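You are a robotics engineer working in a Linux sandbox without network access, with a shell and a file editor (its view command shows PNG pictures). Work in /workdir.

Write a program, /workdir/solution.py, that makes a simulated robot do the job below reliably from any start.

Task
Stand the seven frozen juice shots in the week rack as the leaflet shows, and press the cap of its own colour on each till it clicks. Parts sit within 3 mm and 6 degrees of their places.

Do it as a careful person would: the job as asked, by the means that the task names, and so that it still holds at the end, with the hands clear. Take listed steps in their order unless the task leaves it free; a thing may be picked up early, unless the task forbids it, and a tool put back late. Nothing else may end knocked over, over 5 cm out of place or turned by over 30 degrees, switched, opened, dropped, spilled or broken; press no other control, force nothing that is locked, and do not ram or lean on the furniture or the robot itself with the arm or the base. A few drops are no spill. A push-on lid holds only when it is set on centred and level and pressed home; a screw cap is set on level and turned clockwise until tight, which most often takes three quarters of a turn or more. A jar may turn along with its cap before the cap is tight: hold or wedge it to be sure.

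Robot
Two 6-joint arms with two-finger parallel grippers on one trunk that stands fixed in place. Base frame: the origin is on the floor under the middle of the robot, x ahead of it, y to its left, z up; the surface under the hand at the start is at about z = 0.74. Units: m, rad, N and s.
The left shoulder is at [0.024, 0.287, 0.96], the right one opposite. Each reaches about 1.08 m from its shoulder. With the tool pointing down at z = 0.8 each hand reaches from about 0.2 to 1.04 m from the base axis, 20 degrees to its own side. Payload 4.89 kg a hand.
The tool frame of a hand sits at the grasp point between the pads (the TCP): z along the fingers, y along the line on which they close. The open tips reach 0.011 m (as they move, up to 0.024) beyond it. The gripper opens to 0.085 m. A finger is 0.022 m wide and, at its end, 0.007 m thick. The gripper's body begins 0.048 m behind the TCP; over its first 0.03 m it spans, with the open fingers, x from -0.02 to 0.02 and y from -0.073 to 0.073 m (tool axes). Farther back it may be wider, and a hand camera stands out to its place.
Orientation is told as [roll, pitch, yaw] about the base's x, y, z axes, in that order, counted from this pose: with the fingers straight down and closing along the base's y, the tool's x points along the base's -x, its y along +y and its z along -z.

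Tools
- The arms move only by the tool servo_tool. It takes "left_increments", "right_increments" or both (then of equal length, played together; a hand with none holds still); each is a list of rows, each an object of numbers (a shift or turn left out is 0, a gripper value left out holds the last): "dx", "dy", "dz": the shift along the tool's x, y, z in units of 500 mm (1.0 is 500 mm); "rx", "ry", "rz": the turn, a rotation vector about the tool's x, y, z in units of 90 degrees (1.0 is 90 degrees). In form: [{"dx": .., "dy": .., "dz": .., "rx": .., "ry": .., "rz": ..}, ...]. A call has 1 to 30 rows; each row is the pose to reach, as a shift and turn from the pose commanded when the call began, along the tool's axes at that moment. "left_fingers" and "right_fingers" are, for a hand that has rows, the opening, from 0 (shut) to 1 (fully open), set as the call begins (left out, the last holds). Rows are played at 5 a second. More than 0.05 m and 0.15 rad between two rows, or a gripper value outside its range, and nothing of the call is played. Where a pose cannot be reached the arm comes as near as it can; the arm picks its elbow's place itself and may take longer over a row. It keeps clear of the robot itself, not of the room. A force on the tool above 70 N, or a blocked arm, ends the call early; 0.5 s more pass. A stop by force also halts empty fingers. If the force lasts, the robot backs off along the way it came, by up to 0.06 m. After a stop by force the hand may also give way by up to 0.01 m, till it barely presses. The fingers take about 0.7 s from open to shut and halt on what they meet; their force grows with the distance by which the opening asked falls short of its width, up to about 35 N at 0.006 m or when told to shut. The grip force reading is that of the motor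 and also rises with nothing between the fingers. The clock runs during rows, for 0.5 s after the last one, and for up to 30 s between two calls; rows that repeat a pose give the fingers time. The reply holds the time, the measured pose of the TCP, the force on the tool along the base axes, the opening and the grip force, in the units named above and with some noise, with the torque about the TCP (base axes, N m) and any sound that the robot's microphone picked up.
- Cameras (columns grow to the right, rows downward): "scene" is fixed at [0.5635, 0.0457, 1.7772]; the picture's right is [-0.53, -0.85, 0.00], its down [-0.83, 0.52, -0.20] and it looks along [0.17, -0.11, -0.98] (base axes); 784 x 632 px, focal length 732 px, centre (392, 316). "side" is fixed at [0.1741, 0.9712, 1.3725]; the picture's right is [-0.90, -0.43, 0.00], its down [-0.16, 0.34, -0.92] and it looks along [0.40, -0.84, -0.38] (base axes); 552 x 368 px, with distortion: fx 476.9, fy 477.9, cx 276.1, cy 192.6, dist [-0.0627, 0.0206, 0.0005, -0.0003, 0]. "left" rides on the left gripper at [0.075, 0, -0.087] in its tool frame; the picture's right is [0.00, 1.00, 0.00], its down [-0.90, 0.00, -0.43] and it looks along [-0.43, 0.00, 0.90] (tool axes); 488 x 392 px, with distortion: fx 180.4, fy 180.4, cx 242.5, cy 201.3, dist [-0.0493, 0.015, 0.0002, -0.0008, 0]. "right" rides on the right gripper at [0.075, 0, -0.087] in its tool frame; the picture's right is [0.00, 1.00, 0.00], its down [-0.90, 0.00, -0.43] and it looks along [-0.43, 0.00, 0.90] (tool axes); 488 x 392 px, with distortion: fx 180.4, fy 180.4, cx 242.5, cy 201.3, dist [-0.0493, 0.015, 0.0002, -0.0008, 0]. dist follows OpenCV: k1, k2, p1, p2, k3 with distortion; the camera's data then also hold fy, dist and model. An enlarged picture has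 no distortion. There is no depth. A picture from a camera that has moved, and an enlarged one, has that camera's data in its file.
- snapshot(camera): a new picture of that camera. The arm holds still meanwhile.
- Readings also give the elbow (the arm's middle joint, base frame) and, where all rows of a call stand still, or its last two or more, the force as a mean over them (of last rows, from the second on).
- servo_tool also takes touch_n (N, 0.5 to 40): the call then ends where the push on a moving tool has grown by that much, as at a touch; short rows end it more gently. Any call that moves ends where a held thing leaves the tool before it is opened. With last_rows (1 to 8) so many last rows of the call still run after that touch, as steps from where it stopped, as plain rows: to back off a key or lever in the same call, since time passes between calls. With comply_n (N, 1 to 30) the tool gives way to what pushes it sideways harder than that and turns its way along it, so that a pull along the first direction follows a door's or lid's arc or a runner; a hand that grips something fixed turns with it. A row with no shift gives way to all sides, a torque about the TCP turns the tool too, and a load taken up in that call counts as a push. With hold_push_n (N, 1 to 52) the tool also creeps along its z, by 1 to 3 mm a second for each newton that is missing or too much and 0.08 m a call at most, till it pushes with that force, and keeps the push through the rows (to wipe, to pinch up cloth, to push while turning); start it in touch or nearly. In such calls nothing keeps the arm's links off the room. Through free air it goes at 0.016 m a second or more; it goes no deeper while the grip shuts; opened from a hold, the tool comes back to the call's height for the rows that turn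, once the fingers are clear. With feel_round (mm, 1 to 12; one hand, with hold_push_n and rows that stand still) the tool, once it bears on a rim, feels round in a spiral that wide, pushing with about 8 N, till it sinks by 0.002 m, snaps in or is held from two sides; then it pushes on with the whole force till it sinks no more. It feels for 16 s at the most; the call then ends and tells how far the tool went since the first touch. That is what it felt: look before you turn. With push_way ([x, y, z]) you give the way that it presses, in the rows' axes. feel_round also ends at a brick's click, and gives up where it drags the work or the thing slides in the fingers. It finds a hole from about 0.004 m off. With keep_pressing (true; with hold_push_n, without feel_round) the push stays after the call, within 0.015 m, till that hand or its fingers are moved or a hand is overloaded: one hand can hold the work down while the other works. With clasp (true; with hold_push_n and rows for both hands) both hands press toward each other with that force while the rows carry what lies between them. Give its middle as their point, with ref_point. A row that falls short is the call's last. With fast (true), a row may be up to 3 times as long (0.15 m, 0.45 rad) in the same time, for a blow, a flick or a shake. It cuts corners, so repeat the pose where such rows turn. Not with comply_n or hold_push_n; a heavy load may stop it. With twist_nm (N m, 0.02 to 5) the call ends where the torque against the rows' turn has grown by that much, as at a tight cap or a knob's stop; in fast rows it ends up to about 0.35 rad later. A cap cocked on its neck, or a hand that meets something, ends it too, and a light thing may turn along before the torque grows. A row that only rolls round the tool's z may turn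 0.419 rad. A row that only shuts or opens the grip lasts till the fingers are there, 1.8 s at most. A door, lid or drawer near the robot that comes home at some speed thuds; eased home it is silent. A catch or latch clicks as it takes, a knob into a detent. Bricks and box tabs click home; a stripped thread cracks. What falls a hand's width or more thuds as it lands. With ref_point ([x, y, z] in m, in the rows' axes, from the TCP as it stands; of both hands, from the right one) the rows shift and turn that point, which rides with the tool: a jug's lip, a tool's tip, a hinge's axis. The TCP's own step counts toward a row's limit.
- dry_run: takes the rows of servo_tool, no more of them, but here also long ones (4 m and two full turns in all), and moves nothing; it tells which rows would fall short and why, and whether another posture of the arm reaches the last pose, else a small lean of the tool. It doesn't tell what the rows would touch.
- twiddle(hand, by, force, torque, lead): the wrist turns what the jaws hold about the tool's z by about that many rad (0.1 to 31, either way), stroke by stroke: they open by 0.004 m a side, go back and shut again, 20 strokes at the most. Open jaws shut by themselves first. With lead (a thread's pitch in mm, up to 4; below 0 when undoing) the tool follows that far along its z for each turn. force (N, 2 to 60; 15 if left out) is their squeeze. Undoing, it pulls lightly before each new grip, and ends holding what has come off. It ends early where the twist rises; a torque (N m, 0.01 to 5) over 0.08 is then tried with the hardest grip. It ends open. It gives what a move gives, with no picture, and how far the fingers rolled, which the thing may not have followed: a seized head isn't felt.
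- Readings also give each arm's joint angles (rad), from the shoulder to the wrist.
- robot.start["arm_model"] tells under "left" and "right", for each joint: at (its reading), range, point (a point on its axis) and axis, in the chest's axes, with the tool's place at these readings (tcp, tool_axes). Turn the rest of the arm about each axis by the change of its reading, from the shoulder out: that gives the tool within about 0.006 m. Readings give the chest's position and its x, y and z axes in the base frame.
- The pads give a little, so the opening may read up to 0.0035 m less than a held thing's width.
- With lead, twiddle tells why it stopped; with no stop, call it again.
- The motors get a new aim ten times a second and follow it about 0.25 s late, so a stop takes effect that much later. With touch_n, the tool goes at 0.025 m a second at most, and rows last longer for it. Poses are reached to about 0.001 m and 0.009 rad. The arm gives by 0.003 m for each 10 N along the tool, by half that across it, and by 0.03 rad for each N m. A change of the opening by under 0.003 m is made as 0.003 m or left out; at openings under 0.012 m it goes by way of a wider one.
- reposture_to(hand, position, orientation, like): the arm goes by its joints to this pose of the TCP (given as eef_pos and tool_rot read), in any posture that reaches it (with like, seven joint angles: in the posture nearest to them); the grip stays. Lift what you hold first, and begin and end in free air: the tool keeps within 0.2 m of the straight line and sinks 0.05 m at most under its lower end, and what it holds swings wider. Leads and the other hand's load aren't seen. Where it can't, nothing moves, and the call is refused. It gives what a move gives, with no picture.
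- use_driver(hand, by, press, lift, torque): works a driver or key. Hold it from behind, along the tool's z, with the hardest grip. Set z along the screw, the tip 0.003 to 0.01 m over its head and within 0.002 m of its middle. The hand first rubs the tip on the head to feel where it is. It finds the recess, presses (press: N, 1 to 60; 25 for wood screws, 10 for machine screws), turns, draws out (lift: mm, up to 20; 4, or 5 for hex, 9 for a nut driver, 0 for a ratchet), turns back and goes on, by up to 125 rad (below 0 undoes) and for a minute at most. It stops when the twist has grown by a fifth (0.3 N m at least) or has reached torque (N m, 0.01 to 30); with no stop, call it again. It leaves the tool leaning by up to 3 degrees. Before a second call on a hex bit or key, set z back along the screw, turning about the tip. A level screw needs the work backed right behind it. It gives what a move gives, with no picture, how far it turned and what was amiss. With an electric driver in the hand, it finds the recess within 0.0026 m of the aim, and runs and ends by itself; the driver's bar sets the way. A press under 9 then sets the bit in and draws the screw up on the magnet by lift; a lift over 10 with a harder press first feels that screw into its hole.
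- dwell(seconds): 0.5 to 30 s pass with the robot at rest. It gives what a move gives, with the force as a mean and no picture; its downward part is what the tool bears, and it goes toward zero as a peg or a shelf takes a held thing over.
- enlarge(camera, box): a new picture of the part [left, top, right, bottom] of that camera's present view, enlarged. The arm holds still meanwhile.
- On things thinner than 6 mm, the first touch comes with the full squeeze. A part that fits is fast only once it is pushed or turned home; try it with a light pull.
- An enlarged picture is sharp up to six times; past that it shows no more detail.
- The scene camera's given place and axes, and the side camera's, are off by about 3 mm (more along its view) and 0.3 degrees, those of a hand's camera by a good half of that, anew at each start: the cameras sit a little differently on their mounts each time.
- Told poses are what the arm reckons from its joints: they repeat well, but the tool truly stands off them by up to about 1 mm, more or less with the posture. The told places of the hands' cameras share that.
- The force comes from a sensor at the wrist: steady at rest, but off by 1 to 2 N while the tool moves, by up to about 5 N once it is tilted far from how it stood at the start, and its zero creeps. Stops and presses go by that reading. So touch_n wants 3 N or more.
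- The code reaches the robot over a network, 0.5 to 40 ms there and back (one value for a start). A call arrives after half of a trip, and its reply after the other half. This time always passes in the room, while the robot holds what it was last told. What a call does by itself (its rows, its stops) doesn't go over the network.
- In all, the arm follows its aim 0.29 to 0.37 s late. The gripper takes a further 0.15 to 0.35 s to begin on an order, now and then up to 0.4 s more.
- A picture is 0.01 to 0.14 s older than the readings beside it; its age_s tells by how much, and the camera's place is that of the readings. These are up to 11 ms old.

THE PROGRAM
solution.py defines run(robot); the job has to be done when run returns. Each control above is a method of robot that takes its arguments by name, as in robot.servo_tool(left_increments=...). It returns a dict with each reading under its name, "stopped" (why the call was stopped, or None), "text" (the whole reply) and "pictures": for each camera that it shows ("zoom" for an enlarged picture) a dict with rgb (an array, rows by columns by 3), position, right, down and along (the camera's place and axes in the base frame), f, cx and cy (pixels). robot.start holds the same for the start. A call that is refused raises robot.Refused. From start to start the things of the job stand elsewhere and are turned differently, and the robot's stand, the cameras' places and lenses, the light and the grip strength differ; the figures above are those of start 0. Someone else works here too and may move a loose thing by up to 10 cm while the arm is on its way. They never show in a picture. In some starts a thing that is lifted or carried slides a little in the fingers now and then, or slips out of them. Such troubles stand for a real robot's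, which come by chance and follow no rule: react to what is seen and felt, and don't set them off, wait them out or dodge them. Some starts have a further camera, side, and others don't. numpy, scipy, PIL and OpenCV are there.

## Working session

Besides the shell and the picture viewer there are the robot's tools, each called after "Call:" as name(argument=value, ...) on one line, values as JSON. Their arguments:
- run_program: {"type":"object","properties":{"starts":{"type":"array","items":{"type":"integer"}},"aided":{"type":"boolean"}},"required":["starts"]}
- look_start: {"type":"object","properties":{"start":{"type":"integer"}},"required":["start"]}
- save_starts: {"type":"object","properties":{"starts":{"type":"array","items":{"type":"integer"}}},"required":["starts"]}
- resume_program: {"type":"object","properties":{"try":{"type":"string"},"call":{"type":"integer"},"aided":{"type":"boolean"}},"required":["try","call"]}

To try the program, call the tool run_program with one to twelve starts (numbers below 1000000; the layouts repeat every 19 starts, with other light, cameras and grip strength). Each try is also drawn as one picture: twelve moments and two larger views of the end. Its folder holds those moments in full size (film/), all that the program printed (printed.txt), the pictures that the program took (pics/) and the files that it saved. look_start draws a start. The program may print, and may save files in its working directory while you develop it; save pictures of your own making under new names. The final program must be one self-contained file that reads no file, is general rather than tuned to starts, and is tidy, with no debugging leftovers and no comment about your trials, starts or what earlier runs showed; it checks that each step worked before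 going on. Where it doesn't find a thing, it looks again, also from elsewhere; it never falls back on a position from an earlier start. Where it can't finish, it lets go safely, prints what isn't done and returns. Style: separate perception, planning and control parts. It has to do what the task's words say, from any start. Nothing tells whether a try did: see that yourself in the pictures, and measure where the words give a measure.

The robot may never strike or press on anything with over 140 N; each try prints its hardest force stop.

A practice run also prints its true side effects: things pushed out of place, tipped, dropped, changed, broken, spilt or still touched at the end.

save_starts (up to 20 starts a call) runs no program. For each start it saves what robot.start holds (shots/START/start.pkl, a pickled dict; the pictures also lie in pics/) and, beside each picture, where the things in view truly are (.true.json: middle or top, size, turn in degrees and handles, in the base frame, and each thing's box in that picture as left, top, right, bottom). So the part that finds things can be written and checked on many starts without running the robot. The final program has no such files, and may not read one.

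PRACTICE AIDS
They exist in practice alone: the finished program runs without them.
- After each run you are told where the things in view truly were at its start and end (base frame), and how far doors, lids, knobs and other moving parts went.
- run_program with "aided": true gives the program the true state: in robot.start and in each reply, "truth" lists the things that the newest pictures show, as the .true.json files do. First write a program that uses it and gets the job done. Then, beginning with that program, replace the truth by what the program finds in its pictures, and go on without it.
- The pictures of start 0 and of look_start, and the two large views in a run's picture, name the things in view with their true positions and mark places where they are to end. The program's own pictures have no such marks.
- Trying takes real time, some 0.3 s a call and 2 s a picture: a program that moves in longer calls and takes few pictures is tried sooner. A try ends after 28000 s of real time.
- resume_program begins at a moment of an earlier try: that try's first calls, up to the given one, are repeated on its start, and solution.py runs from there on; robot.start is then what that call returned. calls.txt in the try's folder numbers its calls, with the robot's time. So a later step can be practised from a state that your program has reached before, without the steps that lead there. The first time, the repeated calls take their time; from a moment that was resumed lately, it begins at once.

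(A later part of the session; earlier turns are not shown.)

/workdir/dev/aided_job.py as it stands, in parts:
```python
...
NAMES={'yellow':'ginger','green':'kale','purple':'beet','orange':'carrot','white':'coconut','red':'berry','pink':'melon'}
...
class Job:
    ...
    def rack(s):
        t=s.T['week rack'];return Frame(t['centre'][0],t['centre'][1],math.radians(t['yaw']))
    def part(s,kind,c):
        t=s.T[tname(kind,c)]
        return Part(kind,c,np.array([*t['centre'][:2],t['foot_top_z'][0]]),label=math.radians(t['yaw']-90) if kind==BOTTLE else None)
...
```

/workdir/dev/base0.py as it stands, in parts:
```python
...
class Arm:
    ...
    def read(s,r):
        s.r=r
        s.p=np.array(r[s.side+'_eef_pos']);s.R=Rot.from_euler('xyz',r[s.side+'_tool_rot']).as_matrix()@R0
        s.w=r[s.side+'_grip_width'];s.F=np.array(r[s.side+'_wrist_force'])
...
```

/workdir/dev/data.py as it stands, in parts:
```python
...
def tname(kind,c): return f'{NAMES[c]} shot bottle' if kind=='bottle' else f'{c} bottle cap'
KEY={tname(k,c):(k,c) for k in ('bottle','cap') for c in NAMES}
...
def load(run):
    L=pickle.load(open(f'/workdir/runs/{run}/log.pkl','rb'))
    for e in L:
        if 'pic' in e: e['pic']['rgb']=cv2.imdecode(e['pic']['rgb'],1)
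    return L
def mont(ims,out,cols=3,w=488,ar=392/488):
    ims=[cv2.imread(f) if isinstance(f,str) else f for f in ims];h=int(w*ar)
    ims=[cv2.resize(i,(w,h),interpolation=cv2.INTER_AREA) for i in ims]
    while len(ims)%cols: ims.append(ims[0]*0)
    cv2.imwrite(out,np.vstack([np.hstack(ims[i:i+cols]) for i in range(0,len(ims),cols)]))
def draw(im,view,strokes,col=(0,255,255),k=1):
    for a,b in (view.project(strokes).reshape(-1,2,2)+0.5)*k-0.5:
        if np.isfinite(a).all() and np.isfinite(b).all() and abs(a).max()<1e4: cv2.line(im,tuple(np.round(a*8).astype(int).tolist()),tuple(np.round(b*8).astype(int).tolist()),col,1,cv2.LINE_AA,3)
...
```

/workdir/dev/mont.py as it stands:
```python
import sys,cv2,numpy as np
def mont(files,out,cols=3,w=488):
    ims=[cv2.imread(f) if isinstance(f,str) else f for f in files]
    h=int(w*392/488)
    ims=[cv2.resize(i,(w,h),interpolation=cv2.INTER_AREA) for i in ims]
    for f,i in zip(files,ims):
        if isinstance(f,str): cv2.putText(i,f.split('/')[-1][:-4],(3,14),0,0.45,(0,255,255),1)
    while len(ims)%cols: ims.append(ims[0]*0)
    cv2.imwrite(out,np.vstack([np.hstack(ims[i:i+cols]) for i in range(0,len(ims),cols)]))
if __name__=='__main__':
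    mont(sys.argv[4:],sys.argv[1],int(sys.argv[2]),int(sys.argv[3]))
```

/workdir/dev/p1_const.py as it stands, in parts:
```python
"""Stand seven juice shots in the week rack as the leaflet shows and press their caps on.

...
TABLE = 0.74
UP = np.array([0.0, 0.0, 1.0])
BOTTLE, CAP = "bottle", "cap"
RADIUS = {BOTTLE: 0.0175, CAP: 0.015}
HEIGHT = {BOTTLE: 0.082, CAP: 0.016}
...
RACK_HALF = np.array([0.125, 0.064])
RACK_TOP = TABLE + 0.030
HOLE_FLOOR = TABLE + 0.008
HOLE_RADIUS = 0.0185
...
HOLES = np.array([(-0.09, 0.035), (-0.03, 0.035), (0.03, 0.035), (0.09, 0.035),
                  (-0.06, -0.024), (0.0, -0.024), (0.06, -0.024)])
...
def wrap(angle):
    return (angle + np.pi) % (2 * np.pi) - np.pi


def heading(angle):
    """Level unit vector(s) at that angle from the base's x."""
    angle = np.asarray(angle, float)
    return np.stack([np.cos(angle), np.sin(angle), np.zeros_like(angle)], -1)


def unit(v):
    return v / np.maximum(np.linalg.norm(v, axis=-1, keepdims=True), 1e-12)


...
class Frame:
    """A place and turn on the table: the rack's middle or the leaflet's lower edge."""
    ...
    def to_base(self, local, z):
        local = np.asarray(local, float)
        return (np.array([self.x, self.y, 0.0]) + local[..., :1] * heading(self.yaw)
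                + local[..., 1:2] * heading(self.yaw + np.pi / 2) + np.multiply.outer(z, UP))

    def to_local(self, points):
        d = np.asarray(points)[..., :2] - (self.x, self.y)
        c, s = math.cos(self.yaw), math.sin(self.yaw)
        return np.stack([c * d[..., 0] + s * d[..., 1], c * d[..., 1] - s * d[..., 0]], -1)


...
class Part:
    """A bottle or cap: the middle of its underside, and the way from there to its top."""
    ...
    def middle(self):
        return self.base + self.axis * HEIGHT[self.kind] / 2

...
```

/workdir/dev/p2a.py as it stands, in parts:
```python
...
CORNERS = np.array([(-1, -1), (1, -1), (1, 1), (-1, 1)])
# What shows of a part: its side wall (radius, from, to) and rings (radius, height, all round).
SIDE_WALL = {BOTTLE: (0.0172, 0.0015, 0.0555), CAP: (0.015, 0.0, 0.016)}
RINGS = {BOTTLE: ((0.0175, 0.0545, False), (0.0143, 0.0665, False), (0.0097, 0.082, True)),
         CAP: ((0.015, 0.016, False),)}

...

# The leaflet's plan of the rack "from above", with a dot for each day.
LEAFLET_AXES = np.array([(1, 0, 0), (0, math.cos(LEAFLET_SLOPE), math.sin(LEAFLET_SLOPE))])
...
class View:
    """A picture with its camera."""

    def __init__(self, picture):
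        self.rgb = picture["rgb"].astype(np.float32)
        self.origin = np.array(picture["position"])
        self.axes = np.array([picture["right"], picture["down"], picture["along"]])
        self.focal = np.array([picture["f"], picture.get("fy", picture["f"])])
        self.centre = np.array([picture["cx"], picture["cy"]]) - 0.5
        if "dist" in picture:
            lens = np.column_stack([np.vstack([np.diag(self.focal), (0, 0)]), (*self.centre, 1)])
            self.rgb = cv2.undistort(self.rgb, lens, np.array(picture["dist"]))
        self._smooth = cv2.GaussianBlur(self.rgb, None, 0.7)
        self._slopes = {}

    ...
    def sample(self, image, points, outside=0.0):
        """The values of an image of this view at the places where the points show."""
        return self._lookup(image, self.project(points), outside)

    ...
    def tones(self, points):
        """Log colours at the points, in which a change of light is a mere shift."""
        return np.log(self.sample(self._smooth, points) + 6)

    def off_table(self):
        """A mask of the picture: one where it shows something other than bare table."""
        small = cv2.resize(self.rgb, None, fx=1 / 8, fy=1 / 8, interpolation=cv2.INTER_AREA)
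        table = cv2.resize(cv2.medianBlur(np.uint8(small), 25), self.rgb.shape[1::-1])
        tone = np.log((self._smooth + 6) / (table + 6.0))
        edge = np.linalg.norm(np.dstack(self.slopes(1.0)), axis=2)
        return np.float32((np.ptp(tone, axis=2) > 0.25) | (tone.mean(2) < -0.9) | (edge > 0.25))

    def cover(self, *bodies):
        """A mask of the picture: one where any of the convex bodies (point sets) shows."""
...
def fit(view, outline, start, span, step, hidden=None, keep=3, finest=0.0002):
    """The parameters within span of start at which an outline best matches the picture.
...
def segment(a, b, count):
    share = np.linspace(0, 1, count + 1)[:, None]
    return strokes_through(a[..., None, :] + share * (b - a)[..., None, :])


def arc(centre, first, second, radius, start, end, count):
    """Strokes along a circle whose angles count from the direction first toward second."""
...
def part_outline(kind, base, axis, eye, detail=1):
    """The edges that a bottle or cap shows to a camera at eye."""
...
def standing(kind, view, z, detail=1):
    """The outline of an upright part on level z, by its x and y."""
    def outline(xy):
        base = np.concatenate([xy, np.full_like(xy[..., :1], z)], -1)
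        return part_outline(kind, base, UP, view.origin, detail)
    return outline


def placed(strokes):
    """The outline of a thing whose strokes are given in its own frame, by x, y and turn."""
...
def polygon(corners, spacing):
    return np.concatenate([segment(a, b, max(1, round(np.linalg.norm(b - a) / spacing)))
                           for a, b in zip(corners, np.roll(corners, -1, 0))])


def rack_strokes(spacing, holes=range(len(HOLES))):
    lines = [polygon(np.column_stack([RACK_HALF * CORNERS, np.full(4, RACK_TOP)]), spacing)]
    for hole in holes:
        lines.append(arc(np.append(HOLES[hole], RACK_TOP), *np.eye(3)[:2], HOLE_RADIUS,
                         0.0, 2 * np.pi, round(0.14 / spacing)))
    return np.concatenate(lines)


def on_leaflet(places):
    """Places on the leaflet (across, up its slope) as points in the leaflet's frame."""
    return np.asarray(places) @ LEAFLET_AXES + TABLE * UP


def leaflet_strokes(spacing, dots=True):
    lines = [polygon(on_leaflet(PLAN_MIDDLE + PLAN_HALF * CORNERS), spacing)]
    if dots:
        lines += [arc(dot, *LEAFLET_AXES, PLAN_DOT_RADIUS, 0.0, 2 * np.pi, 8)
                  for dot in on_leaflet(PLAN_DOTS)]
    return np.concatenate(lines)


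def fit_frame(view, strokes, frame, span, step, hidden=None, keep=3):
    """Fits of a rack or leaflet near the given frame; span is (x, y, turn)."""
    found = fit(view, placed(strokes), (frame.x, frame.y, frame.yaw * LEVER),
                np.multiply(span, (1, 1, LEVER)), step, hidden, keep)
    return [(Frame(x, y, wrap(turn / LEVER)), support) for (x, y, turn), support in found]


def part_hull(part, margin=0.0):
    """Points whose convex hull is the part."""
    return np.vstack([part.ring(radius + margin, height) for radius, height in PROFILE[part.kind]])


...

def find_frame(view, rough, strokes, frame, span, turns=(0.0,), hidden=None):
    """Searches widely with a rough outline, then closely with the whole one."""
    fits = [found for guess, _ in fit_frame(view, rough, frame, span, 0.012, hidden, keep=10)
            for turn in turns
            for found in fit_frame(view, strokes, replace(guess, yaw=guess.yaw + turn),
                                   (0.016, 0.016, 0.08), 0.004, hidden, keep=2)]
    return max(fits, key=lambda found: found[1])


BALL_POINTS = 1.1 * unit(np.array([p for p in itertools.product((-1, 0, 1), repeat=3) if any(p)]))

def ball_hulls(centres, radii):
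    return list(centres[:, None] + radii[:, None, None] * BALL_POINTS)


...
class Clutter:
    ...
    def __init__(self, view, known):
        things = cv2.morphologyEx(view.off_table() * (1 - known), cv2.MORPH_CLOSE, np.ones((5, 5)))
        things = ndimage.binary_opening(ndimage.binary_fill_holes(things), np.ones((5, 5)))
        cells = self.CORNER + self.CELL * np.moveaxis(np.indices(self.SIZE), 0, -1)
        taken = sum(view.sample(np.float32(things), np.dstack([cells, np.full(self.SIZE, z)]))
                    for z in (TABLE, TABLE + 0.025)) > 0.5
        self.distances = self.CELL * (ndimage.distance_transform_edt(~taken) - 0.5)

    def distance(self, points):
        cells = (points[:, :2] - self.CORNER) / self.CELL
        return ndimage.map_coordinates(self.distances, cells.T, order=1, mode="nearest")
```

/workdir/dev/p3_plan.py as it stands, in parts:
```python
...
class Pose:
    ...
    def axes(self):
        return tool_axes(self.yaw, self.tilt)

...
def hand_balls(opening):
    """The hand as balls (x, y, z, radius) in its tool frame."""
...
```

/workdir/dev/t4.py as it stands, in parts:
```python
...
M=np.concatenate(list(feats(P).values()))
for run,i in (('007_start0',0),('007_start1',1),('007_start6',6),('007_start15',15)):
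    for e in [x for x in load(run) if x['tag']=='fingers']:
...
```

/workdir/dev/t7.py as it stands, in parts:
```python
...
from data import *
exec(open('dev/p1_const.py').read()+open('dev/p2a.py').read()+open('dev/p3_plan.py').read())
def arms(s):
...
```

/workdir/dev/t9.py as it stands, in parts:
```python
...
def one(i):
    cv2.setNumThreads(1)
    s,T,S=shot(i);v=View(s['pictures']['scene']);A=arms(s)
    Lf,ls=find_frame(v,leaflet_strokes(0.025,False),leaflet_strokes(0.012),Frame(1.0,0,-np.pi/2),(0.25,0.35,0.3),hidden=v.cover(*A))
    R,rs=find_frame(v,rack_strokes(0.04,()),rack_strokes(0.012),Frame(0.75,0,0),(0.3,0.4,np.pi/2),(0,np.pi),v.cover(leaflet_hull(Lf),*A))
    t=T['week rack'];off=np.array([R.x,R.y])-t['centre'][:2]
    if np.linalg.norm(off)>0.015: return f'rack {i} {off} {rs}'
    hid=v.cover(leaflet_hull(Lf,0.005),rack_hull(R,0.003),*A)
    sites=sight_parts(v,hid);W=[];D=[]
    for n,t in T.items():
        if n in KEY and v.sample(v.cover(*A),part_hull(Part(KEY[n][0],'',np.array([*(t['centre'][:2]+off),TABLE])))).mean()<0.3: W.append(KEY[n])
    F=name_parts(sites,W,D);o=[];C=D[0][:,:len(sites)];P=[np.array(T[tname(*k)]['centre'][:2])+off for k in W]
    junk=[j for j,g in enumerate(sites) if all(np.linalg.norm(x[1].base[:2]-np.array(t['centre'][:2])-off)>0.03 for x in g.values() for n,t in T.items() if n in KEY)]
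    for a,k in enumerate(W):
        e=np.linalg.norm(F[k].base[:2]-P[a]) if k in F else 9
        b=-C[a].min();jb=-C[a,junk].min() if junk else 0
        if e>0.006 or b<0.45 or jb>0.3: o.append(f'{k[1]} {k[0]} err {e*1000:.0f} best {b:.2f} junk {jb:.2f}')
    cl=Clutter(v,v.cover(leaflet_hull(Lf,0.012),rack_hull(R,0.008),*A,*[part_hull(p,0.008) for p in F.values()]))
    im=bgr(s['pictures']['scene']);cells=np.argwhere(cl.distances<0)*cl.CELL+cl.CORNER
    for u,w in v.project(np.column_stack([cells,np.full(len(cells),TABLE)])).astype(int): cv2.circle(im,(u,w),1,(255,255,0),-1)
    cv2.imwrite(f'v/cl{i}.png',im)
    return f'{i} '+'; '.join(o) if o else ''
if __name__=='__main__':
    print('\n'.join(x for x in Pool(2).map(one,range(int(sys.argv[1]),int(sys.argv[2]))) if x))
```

View /workdir/v/m0.png

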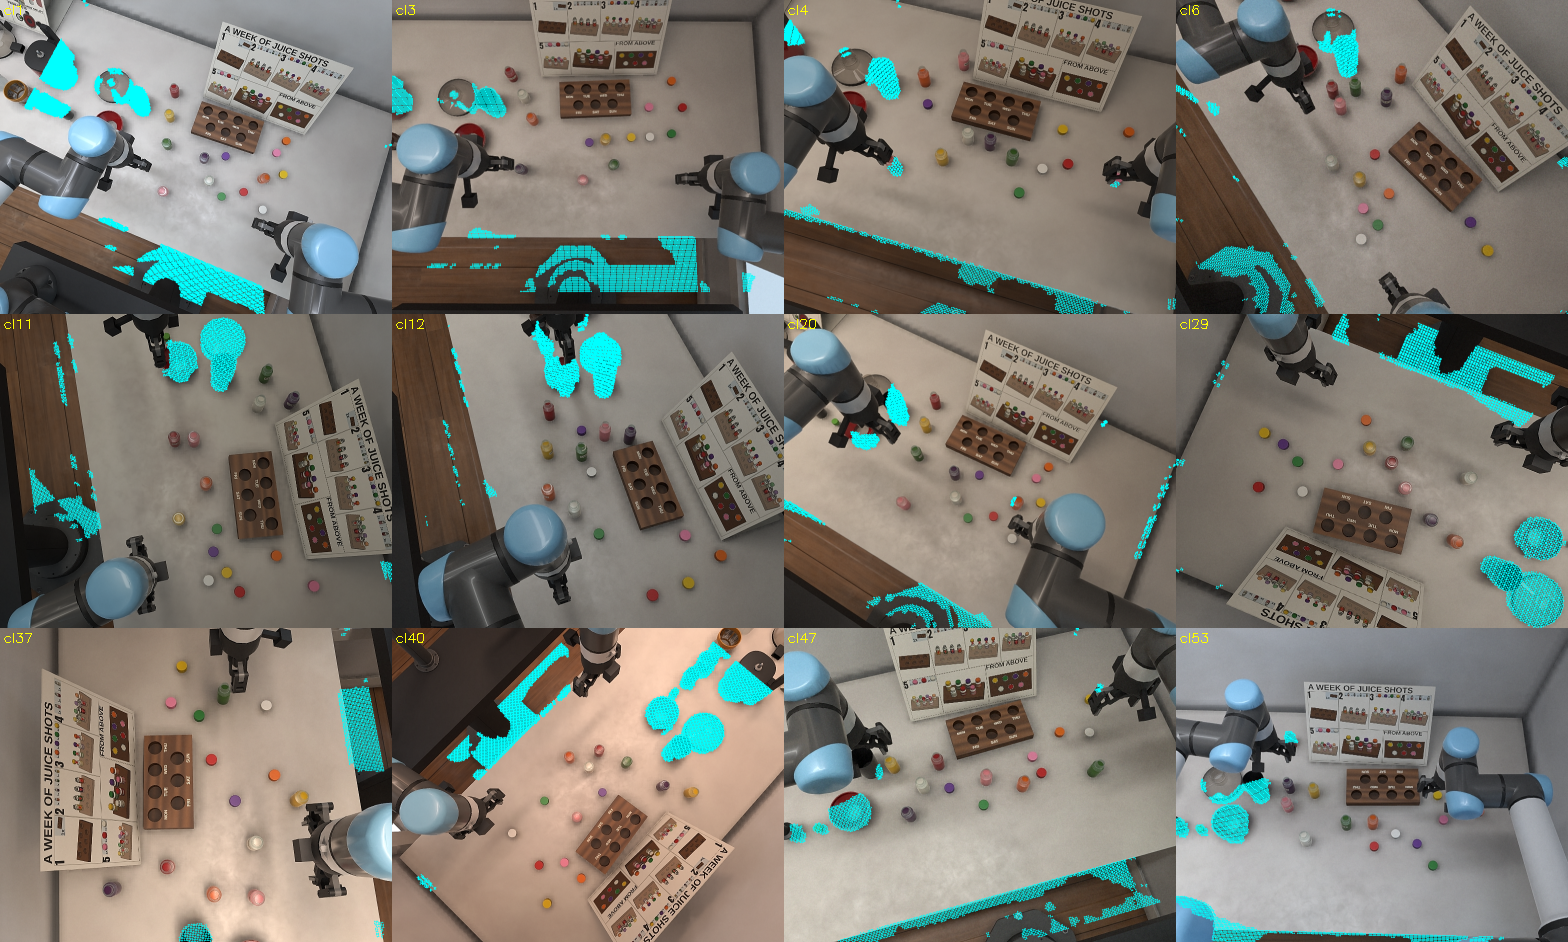

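```bash
cd /workdir; sed -i 's/np.dstack(self.slopes(1.0)), axis=2)/np.dstack(self.slopes(0.7)), axis=2)/; s/(edge > 0.25))/(edge > 0.15))/' dev/p2a.py
python3 - <<'E'
s=open('/workdir/dev/t9.py').read()
s=s.replace("b<0.45 or jb>0.3","b<0.4 or b-jb<0.17").replace("    im=bgr(","""    near=[(k,round(float(d),3)) for k,p in F.items() for d in cl.distance(p.base[None]) if d<0.035]
    if near: o.append(str(near))
    im=bgr(""")
open('/workdir/dev/t9.py','w').write(s)
E
export OMP_NUM_THREADS=1; python3 dev/t9.py 0 59;  python3 dev/mont.py v/m0.png 4 392 v/cl{1,3,4,6,2,9,30,53}.png
```

```text
2 white bottle err 1 best 0.52 junk 0.42
3 white bottle err 4 best 0.48 junk 0.39
6 white bottle err 5 best 0.45 junk 0.29
9 white bottle err 7 best 0.50 junk 0.28; [(('bottle', 'yellow'), 0.029)]
16 white bottle err 7 best 0.40 junk 0.07
25 white bottle err 4 best 0.42 junk 0.27
26 [(('cap', 'white'), 0.03)]
28 [(('bottle', 'yellow'), 0.033)]
30 white bottle err 2 best 0.51 junk 0.40
31 white bottle err 1 best 0.57 junk 0.45
32 white bottle err 1 best 0.55 junk 0.40
33 white bottle err 6 best 0.49 junk 0.05
35 white bottle err 1 best 0.45 junk 0.30
40 white bottle err 3 best 0.55 junk 0.42
47 [(('bottle', 'yellow'), 0.033)]
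53 white bottle err 6 best 0.54 junk 0.36
```

View /workdir/v/m0.png

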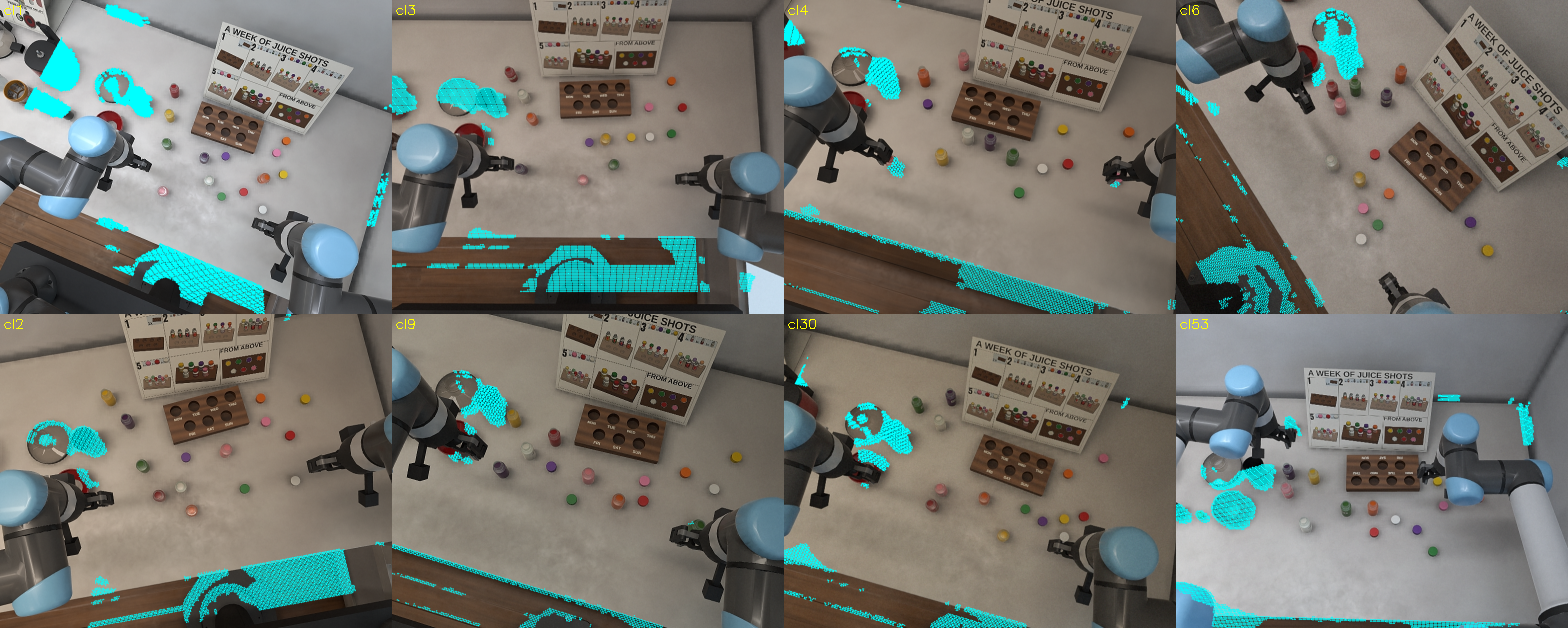

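```bash
cd /workdir; python3 - <<'E'
s=open('dev/p2a.py').read()
s=s.replace('''    def __init__(self, picture):
        self.rgb = picture["rgb"].astype(np.float32)
        self.origin = np.array(picture["position"])
''','''    def __init__(self, picture, correction=0.0):
        self.rgb = picture["rgb"].astype(np.float32)
        self.origin = np.array(picture["position"]) + correction
''')
s=s.replace("# The leaflet's plan of the rack",'''# The edges of the open left-hand finger that a hand's camera sees, in the tool frame.
FINGER_EDGES = np.array([((0.011, 0.0435, 0.0079), (0.011, 0.048, 0.0079)),
                         ((0.009, 0.0419, 0.009), (-0.008, 0.0419, 0.009)),
                         ((-0.011, 0.0429, 0.005), (-0.011, 0.0429, -0.026)),
                         ((0.011, 0.0495, 0.006), (0.011, 0.0495, -0.026)),
                         ((0.011, 0.045, -0.0263), (0.011, 0.049, -0.0263)),
                         ((-0.011, 0.0432, -0.0261), (-0.011, 0.046, -0.0261))])

# The leaflet's plan of the rack''')
s+='''

def camera_correction(view, tcp, axes):
    """How far a hand's camera sits from its told place (tool axes), seen by the open fingers."""
    strokes = np.concatenate([segment(*edge * (1, side, 1), 6)
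                              for edge in FINGER_EDGES for side in (-1, 1)])
    shift, support = fit(view, lambda shift: tcp + (strokes + shift[..., None, None, :]) @ axes.T,
                         np.zeros(3), np.full(3, 0.006), 0.001, finest=0.0001)[0]
    return -shift if support > 0.55 else None


def fit_standing(view, part, span, hidden):
    """An upright part near where it is thought to be, and its support."""
    xy, support = fit(view, standing(part.kind, view, part.base[2], 3), part.base[:2],
                      (span, span), 0.0015, hidden, keep=5)[0]
    return replace(part, base=np.append(xy, part.base[2])), support


def fit_held(view, part, closing, hidden=None):
    """A part between the fingers, which close along the given way, and its support."""
    ray = unit(part.middle - view.origin)
    ways = np.array([unit(np.cross(ray, closing)), closing, 3 * ray])

    def outline(values):
        return part_outline(part.kind, part.base + values @ ways, part.axis, view.origin, 3)

    values, support = fit(view, outline, np.zeros(3), (0.007, 0.001, 0.002), 0.001, hidden,
                          finest=0.0001)[0]
    return replace(part, base=part.base + values @ ways), support
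'''
open('dev/p2a.py','w').write(s)
E
cat > dev/t11.py <<'E'
import sys,time;sys.path.insert(0,'dev')
from data import *
exec(open('dev/p1_const.py').read()+open('dev/p2a.py').read()+open('dev/p3_plan.py').read())
def tpart(T,k):
    t=T[tname(*k)];return Part(*k,np.array(t['centre'])-HEIGHT[k[0]]/2*UP,label=math.radians(t['yaw']-90))
def handhull(h):
    b=hand_balls(h['opening']);b=b[b[:,3]<0.02];return ball_hulls(h['tcp']+b[:,:3]@h['axes'].T,b[:,3])
def calib(L): return {e['hand']['side']:camera_correction(View(e['pic']),e['hand']['tcp'],e['hand']['axes']) for e in L if e['tag']=='fingers'}
if __name__=='__main__':
  rng=np.random.default_rng(0);E={}
  def add(k,*x): E.setdefault(k,[]).append(np.hstack(x))
  for run in ('007_start0','007_start1','007_start6','007_start15'):
    L=load(run);C=calib(L)
    for n,e in enumerate(L):
        if e['tag'] not in('pick','held','near','after'): continue
        h=e['hand'];A=h['axes'];v=View(e['pic'],A@C[h['side']]);T=e['truth'];k=e['part'];p=tpart(T,k);H=handhull(h)
        others=[tpart(T,q) for q in KEY.values() if q!=k and tname(*q) in T]
        t=T['week rack'];R=Frame(*t['centre'][:2],math.radians(t['yaw']));yawax=np.array([np.cross(A[:,1],-UP),A[:,1],UP])
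        front=lambda q,ps:[part_hull(o,0.002) for o in ps if np.linalg.norm(o.middle-v.origin)<np.linalg.norm(q.middle-v.origin)]
        if e['tag']=='pick':
            p.base[2]=TABLE
            f,s=fit_standing(v,replace(p,base=p.base+rng.normal(0,0.005,3)*(1,1,0)),0.02,v.cover(*H,*front(p,others)));add('pick '+k[0],1000*yawax@(f.base-p.base),s,n)
        if e['tag'] in('held','near'):
            f,s=fit_held(v,replace(p,base=p.base+A@(rng.normal(0,0.0015,3)*(1,0.2,1))),A[:,1]);add(e['tag']+' '+k[0],1000*yawax@(f.base-p.base),s,n)
            if e['hole'] is None: continue
            if k[0]==BOTTLE:
                r,s=fit_frame(v,rack_strokes(0.006),Frame(R.x+0.004,R.y-0.005,R.yaw+0.01),(0.014,0.014,0.04),0.002,v.cover(*H,*[part_hull(o,0.002) for o in others+[p]]))[0]
                d=r.to_base(HOLES[e['hole']],0.)-R.to_base(HOLES[e['hole']],0.);add(e['tag']+' rack',1000*yawax@d,s,n)
            else:
                b=tpart(T,(BOTTLE,k[1]));b.base[2]=HOLE_FLOOR
                g,s=fit_standing(v,replace(b,base=b.base+(0.002,-0.002,0)),0.006,v.cover(*H,part_hull(p,0.002)));d=g.base-b.base;add(e['tag']+' seated',1000*yawax@d,s,n)
            add(e['tag']+' rel '+k[0],1000*yawax@(d-(f.base-p.base)),s,n)
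  for k,x in sorted(E.items()):
    x=np.array(x);print(f'{k:16}',len(x),'mean',np.round(x[:,:3].mean(0),2),'sd',np.round(x[:,:3].std(0),2),'max',np.round(abs(x[:,:3]).max(0),1),'support',np.round(np.percentile(x[:,3],(0,10,50)),2))
E
python3 dev/t11.py
```

```text
held bottle      32 mean [ 1.09 -0.02  1.03] sd [1.01 0.53 0.81] max [2.8 1.5 2.9] support [0.59 0.6  0.68]
held cap         27 mean [-2.15  0.03 -3.02] sd [1.36 0.6  0.91] max [5.2 1.3 4.8] support [0.62 0.63 0.68]
held rack        28 mean [ 0.68 -0.06  0.  ] sd [1.33 0.95 0.  ] max [3.9 3.7 0. ] support [0.27 0.44 0.55]
held rel bottle  28 mean [-0.51 -0.08 -1.05] sd [1.11 0.72 0.84] max [2.6 2.2 2.9] support [0.27 0.44 0.55]
held rel cap     27 mean [1.88 0.12 3.02] sd [1.46 0.6  0.91] max [5.5 1.4 4.8] support [0.62 0.64 0.69]
held seated      27 mean [-0.27  0.15  0.  ] sd [0.85 0.6  0.  ] max [1.6 1.3 0. ] support [0.62 0.64 0.69]
near bottle      28 mean [ 1.57 -0.16  1.3 ] sd [0.89 0.55 0.8 ] max [3.4 1.2 3.2] support [0.55 0.59 0.66]
near cap         27 mean [-1.89  0.04 -2.8 ] sd [1.07 0.65 1.  ] max [4.3 1.2 5.7] support [0.55 0.61 0.66]
near rack        28 mean [0.83 1.06 0.  ] sd [1.28 4.83 0.  ] max [ 5.  25.6  0. ] support [0.04 0.15 0.29]
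near rel bottle  28 mean [-0.75  1.22 -1.3 ] sd [1.32 4.82 0.8 ] max [ 3.8 25.9  3.2] support [0.04 0.15 0.29]
near rel cap     27 mean [ 1.78 -0.05  2.8 ] sd [1.29 0.61 1.  ] max [4.8 1.6 5.7] support [0.57 0.59 0.63]
near seated      27 mean [-0.11 -0.    0.  ] sd [0.81 0.48 0.  ] max [1.6 1.2 0. ] support [0.57 0.59 0.63]
pick bottle      34 mean [ 0.55 -0.04  0.  ] sd [0.94 0.69 0.  ] max [2.4 1.6 0. ] support [0.42 0.49 0.66]
pick cap         30 mean [0.24 0.04 0.  ] sd [0.88 0.58 0.  ] max [2.  1.1 0. ] support [0.56 0.62 0.67]
```

```bash
cd /workdir; cat > dev/t12.py <<'E'
import sys;sys.path.insert(0,'dev')
from t11 import *
V=[];RK=[]
for run in ('007_start0','007_start1','007_start6','007_start15'):
    L=load(run);C=calib(L)
    for e in L:
        if e['tag'] in('pick','held','near') and e['part'][0]==CAP:
            h=e['hand'];v=View(e['pic'],h['axes']@C[h['side']]);p=tpart(e['truth'],e['part'])
            if e['tag']=='pick': p.base[2]=TABLE
            V.append([v,p.base.copy(),p.base.copy(),e['tag']])
        if e['tag']=='held' and e['part'][0]==BOTTLE and e['hole'] is not None:
            h=e['hand'];v=View(e['pic'],h['axes']@C[h['side']]);T=e['truth'];t=T['week rack'];R=Frame(*t['centre'][:2],math.radians(t['yaw']))
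            hid=v.cover(*handhull(h),*[part_hull(tpart(T,q),0.002) for q in KEY.values() if tname(*q) in T])
            r,s=fit_frame(v,rack_strokes(0.006),Frame(R.x+0.004,R.y-0.005,R.yaw+0.01),(0.014,0.014,0.04),0.002,hid)[0]
            d=np.linalg.norm(r.to_base(HOLES[e['hole']],0.)-R.to_base(HOLES[e['hole']],0.));im=bgr(e['pic'],1,1.5);im[hid>0]//=2;draw(im,v,placed(rack_strokes(0.006))(np.array([r.x,r.y,r.yaw*LEVER]))[::2]);txt(im,f'{d*1000:.1f} {s:.2f} {math.degrees(wrap(r.yaw-R.yaw)):.1f}');RK.append((d,im))
mont([x[1] for x in sorted(RK,key=lambda x:-x[0])[:6]],'v/m0.png',3,488)
def feats(base,eye,P):
    sw=(eye-base)*(1,1,0);tw=unit(sw);bs=np.cross(UP,tw);edge=np.arccos(0.015/np.linalg.norm(sw,axis=-1));F={}
    F['bot']=arc(base,tw,bs,P['bot'],-edge,edge,18)
    F['side']=np.concatenate([segment(base+o+0.001*UP,base+o+0.015*UP,4) for o in [P['side']*(np.cos(a)*tw+np.sin(a)*bs) for a in (edge[...,None],-edge[...,None])]],-3)
    F['far']=arc(base+P['z']*UP,tw,bs,P['far'],edge,2*np.pi-edge,24)
    F['near']=arc(base+0.016*UP,tw,bs,P['near'],-edge,edge,18)
    return F
P=dict(bot=0.015,side=0.015,far=0.015,near=0.0145,z=0.0155)
for it in range(4):
    for x in V:
        ol=lambda p:np.concatenate(list(feats(np.concatenate([p,np.full(p.shape[:-1]+(1,),x[2][2])],-1),x[0].origin,P).values()),-3)
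        x[1][:2]=fit(x[0],ol,x[2][:2],(0.003,0.003),0.001,finest=0.0001)[0][0]
    for k in P:
        ds=np.arange(-8,9)*0.0001*(2 if k=='z' else 1);f='far' if k=='z' else k
        sc=np.array([[x[0].support(feats(x[1],x[0].origin,{**P,k:P[k]+d})[f],1.0,x[0].cover()) for x in V] for d in ds]);P[k]+=ds[np.argmax(sc.mean(1))]
        if it==3: print(k,round(P[k],4),np.round(sc.mean(1)*100).astype(int),[round(1000*ds[np.argmax(sc[:,[x[3]==t for x in V]].mean(1))],1) for t in('pick','held','near')])
E
python3 dev/t12.py
```

```text
bot 0.0149 [51 55 59 63 66 68 70 71 72 71 70 69 67 64 61 59 56] [np.float64(-0.1), np.float64(0.0), np.float64(0.1)]
side 0.015 [60 59 58 59 60 62 64 65 65 65 63 60 57 53 48 45 43] [np.float64(-0.2), np.float64(0.0), np.float64(0.0)]
far 0.0146 [59 63 66 69 72 74 75 76 76 76 74 72 68 65 60 56 52] [np.float64(0.0), np.float64(-0.1), np.float64(-0.1)]
near 0.0145 [47 49 52 55 59 61 62 63 64 63 62 61 60 60 59 59 58] [np.float64(0.3), np.float64(-0.1), np.float64(-0.3)]
z 0.0153 [58 63 66 70 72 74 76 76 76 75 73 71 67 64 60 57 55] [np.float64(0.0), np.float64(-0.2), np.float64(-0.2)]
```

View /workdir/v/m0.png

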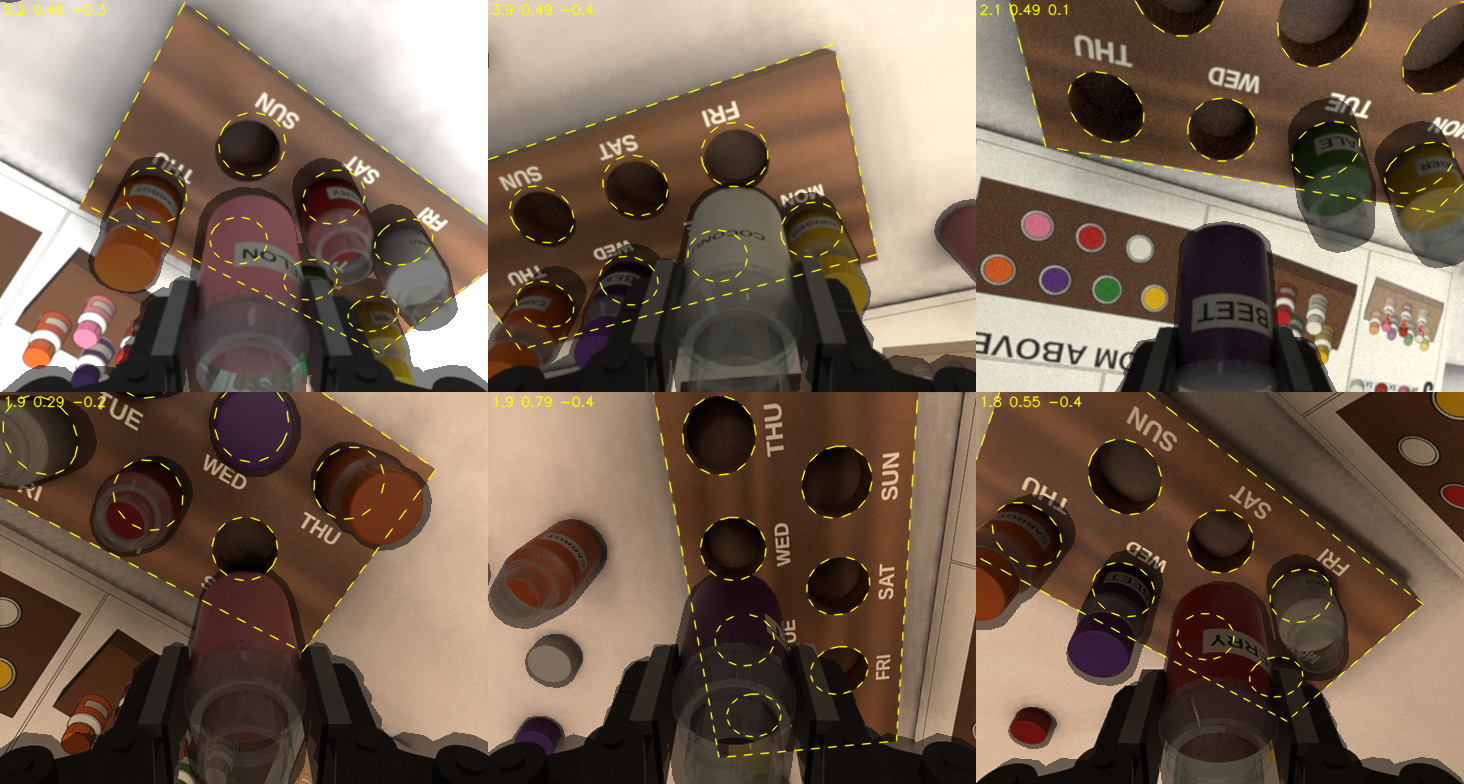

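```bash
cd /workdir; python3 - <<'E'
s=open('dev/p2a.py').read()
s=s.replace("CAP: (0.015, 0.0, 0.016)}","CAP: (0.0148, 0.0, 0.0153)}").replace("CAP: ((0.015, 0.016, False),)}","CAP: ((0.0145, 0.016, False),)}")
a=s.index("def rack_strokes(");b=s.index("def on_leaflet")
s=s[:a]+'''def rack_top(spacing):
    return polygon(np.column_stack([RACK_HALF * CORNERS, np.full(4, RACK_TOP)]), spacing)


def rim(middle, count):
    return arc(middle, *np.eye(3)[:2], HOLE_RADIUS, 0.0, 2 * np.pi, count)


def rack_strokes(view, rack, spacing):
    """The rack's edges that face the camera, in the rack's frame."""
    top = rack_top(spacing)
    outward = np.cross(top[:, 1] - top[:, 0], UP)[:, :2]
    facing = ((rack.to_local(view.origin) - top[:, 0, :2]) * outward).sum(1) > 0
    rims = [rim(np.append(hole, RACK_TOP), round(0.14 / spacing)) for hole in HOLES]
    return np.concatenate([top, top[facing] - (RACK_TOP - TABLE) * UP, *rims])


'''+s[b:]
a=s.index("def find_frame(");b=s.index("BALL_POINTS =")
s=s[:a]+'''def find_leaflet(view, hidden):
    """The leaflet, found by its plan of the rack, or None."""
    guesses = fit_frame(view, leaflet_strokes(0.025, dots=False), Frame(1.0, 0.0, -np.pi / 2),
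                        (0.25, 0.35, 0.35), 0.012, hidden, keep=10)
    fits = [fit_frame(view, leaflet_strokes(0.012), guess, (0.016, 0.016, 0.08), 0.004, hidden)[0]
            for guess, _ in guesses]
    leaflet, support = max(fits, key=lambda found: found[1])
    return leaflet if support > 0.7 else None


def fit_rack(view, rack, hidden, span=0.016):
    """The rack near where it is thought to be, and its support."""
    distance = np.linalg.norm(rack.to_base((0, 0), RACK_TOP) - view.origin)
    pixel = distance / view.focal[0]
    strokes = rack_strokes(view, rack, np.clip(12 * pixel, 0.006, 0.012))
    middles = strokes.mean(1)
    shown = view.sample(hidden, rack.to_base(middles[:, :2], middles[:, 2]), outside=1.0) < 0.5
    if shown.sum() < 20:
        return rack, 0.0
    return fit_frame(view, strokes[shown], rack, (span, span, 4 * span),
                     np.clip(4 * pixel, 0.002, 0.004), hidden)[0]


def find_rack(view, hidden):
    """The rack, anywhere and either way round, and its support."""
    guesses = fit_frame(view, rack_top(0.04), Frame(0.75, 0.0, 0.0), (0.3, 0.4, np.pi / 2),
                        0.012, hidden, keep=10)
    return max((fit_rack(view, replace(guess, yaw=guess.yaw + turn), hidden)
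                for guess, _ in guesses for turn in (0.0, np.pi)), key=lambda found: found[1])


def fit_hole(view, middle, hidden):
    """The middle of a hole's rim, close to where it is thought to be, and its support."""
    xy, support = fit(view, lambda xy: rim(xy @ np.eye(2, 3) + RACK_TOP * UP, 32), middle[:2],
                      (0.002, 0.002), 0.001, hidden, finest=0.0001)[0]
    return np.append(xy, middle[2]), support


'''+s[b:]
s+='''

LABEL_WAYS = np.radians(np.arange(360))
LABEL_BAND, BARE_BAND = np.linspace(0.035, 0.043, 9), np.linspace(0.026, 0.030, 5)


def label_evidence(view, bottle, hidden):
    """For each way that a bottle's label may face: how well that suits what the view shows.

    Also gives how well each way round the bottle was seen.
    """
    out = heading(LABEL_WAYS)
    band, bare = (bottle.base + RADIUS[BOTTLE] * out[:, None] + heights[:, None] * UP
                  for heights in (LABEL_BAND, BARE_BAND))
    facing = (unit((view.origin - band[:, 0]) * (1, 1, 0)) * out).sum(1)
    covered = view.sample(hidden, np.concatenate([band, bare], 1), outside=1.0).max(1)
    seen = np.clip((facing - 0.25) * 2, 0, 1) * (1 - covered)
    change = view.tones(band) - np.median(view.tones(bare), 1, keepdims=True)
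    if bottle.colour == "white":
        shade = change.mean(2)
        mark = ndimage.maximum_filter1d(np.median(shade, 1) * 0 + shade.max(1) - shade.min(1), 5, mode="wrap") / 0.5
    else:
        mark = np.ptp(change, axis=2).mean(1) / np.maximum(np.ptp(view.tones(bare).mean(1),axis=1),0.2)
    return seen, mark
'''
open('dev/p2a.py','w').write(s)
s=open('dev/t11.py').read()
a=s.index("                r,s=fit_frame");b=s.index("            else:\n")
s=s[:a]+'''                hid=v.cover(*H,*[part_hull(o,0.002) for o in others+[p]])
                r,s=fit_rack(v,Frame(R.x+0.004,R.y-0.005,R.yaw+0.01),hid);tr=R.to_base(HOLES[e['hole']],0.)
                d=r.to_base(HOLES[e['hole']],0.)-tr;add(e['tag']+' rack',1000*yawax@d,s,n)
                g,s=fit_hole(v,d+tr,hid);add(e['tag']+' hole-rack',1000*yawax@(g-d-tr),s,n);d=g-tr;add(e['tag']+' hole',1000*yawax@d,s,n)
'''+s[b:]
open('dev/t11.py','w').write(s)
E
python3 dev/t11.py
cat > dev/t13.py <<'E'
import sys;sys.path.insert(0,'dev')
from t11 import *
ims=[]
for run in ('007_start0','007_start1','007_start6','007_start15'):
    L=load(run);C=calib(L)
    for c in NAMES:
        e=[e for e in L if e['tag']=='pick' and e['part']==(BOTTLE,c)][0]
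        h=e['hand'];v=View(e['pic'],h['axes']@C[h['side']]);p=tpart(e['truth'],e['part']);p.base[2]=TABLE
        f,s=fit_standing(v,p,0.006,v.cover())
        az=math.atan2(*(v.origin-f.base)[1::-1]);a=az+np.radians(np.arange(-90,90,0.75));z=np.arange(0.052,0.02,-0.0004)
        im=np.clip(v.sample(v.rgb,f.base+0.0175*heading(a)[None]+z[:,None,None]*UP)[...,::-1]*1.3,0,255).astype(np.uint8).copy()
        for d in(-53,0,53):
            u=int((math.degrees(wrap(p.label+math.radians(d)-az))+90)/0.75);cv2.line(im,(u,0),(u,10),(255,255,0) if d else (0,0,255),1)
        ims.append(im)
ims=[ims[r*7+c] for c in range(7) for r in range(4)]
mont(ims,'v/m0.png',4,360,1/3)
E
python3 dev/t13.py
```

```text
held bottle      32 mean [ 1.09 -0.02  1.03] sd [1.01 0.53 0.81] max [2.8 1.5 2.9] support [0.59 0.6  0.68]
held cap         27 mean [-0.25 -0.02 -0.39] sd [0.89 0.5  0.71] max [2.8 1.2 1.8] support [0.61 0.63 0.69]
held hole        28 mean [ 0.31 -0.06  0.  ] sd [1.05 0.73 0.  ] max [2.3 1.7 0. ] support [0.76 0.82 0.85]
held hole-rack   28 mean [-0.18 -0.06  0.  ] sd [0.63 0.38 0.  ] max [3.4 1.9 0. ] support [0.76 0.82 0.85]
held rack        28 mean [ 0.5 -0.   0. ] sd [1.17 0.94 0.  ] max [3.7 3.6 0. ] support [0.59 0.73 0.8 ]
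held rel bottle  28 mean [-0.88 -0.08 -1.05] sd [0.68 0.57 0.84] max [2.5 1.3 2.9] support [0.76 0.82 0.85]
held rel cap     27 mean [-0.02  0.17  0.39] sd [1.07 0.66 0.71] max [2.5 1.5 1.8] support [0.62 0.64 0.69]
held seated      27 mean [-0.27  0.15  0.  ] sd [0.85 0.6  0.  ] max [1.6 1.3 0. ] support [0.62 0.64 0.69]
near bottle      28 mean [ 1.57 -0.16  1.3 ] sd [0.89 0.55 0.8 ] max [3.4 1.2 3.2] support [0.55 0.59 0.66]
near cap         27 mean [-0.24  0.04 -0.31] sd [0.79 0.58 0.94] max [1.7 1.2 2.2] support [0.57 0.61 0.68]
near hole        28 mean [ 0.23 -0.12  0.  ] sd [1.58 0.8  0.  ] max [5.9 3.1 0. ] support [0.22 0.55 0.65]
near hole-rack   28 mean [0.04 0.01 0.  ] sd [0.55 0.23 0.  ] max [2.8 0.6 0. ] support [0.22 0.55 0.65]
near rack        28 mean [ 0.19 -0.13  0.  ] sd [2.03 0.74 0.  ] max [8.7 2.6 0. ] support [0.63 0.68 0.78]
near rel bottle  28 mean [-1.35  0.05 -1.3 ] sd [1.6 0.9 0.8] max [8.7 3.6 3.2] support [0.22 0.55 0.65]
near rel cap     27 mean [ 0.13 -0.04  0.31] sd [1.2  0.55 0.94] max [2.6 1.4 2.2] support [0.57 0.59 0.63]
near seated      27 mean [-0.11 -0.    0.  ] sd [0.81 0.48 0.  ] max [1.6 1.2 0. ] support [0.57 0.59 0.63]
pick bottle      34 mean [ 0.55 -0.04  0.  ] sd [0.94 0.69 0.  ] max [2.4 1.6 0. ] support [0.42 0.49 0.66]
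pick cap         30 mean [0.17 0.03 0.  ] sd [0.85 0.56 0.  ] max [1.8 1.  0. ] support [0.62 0.68 0.72]
```

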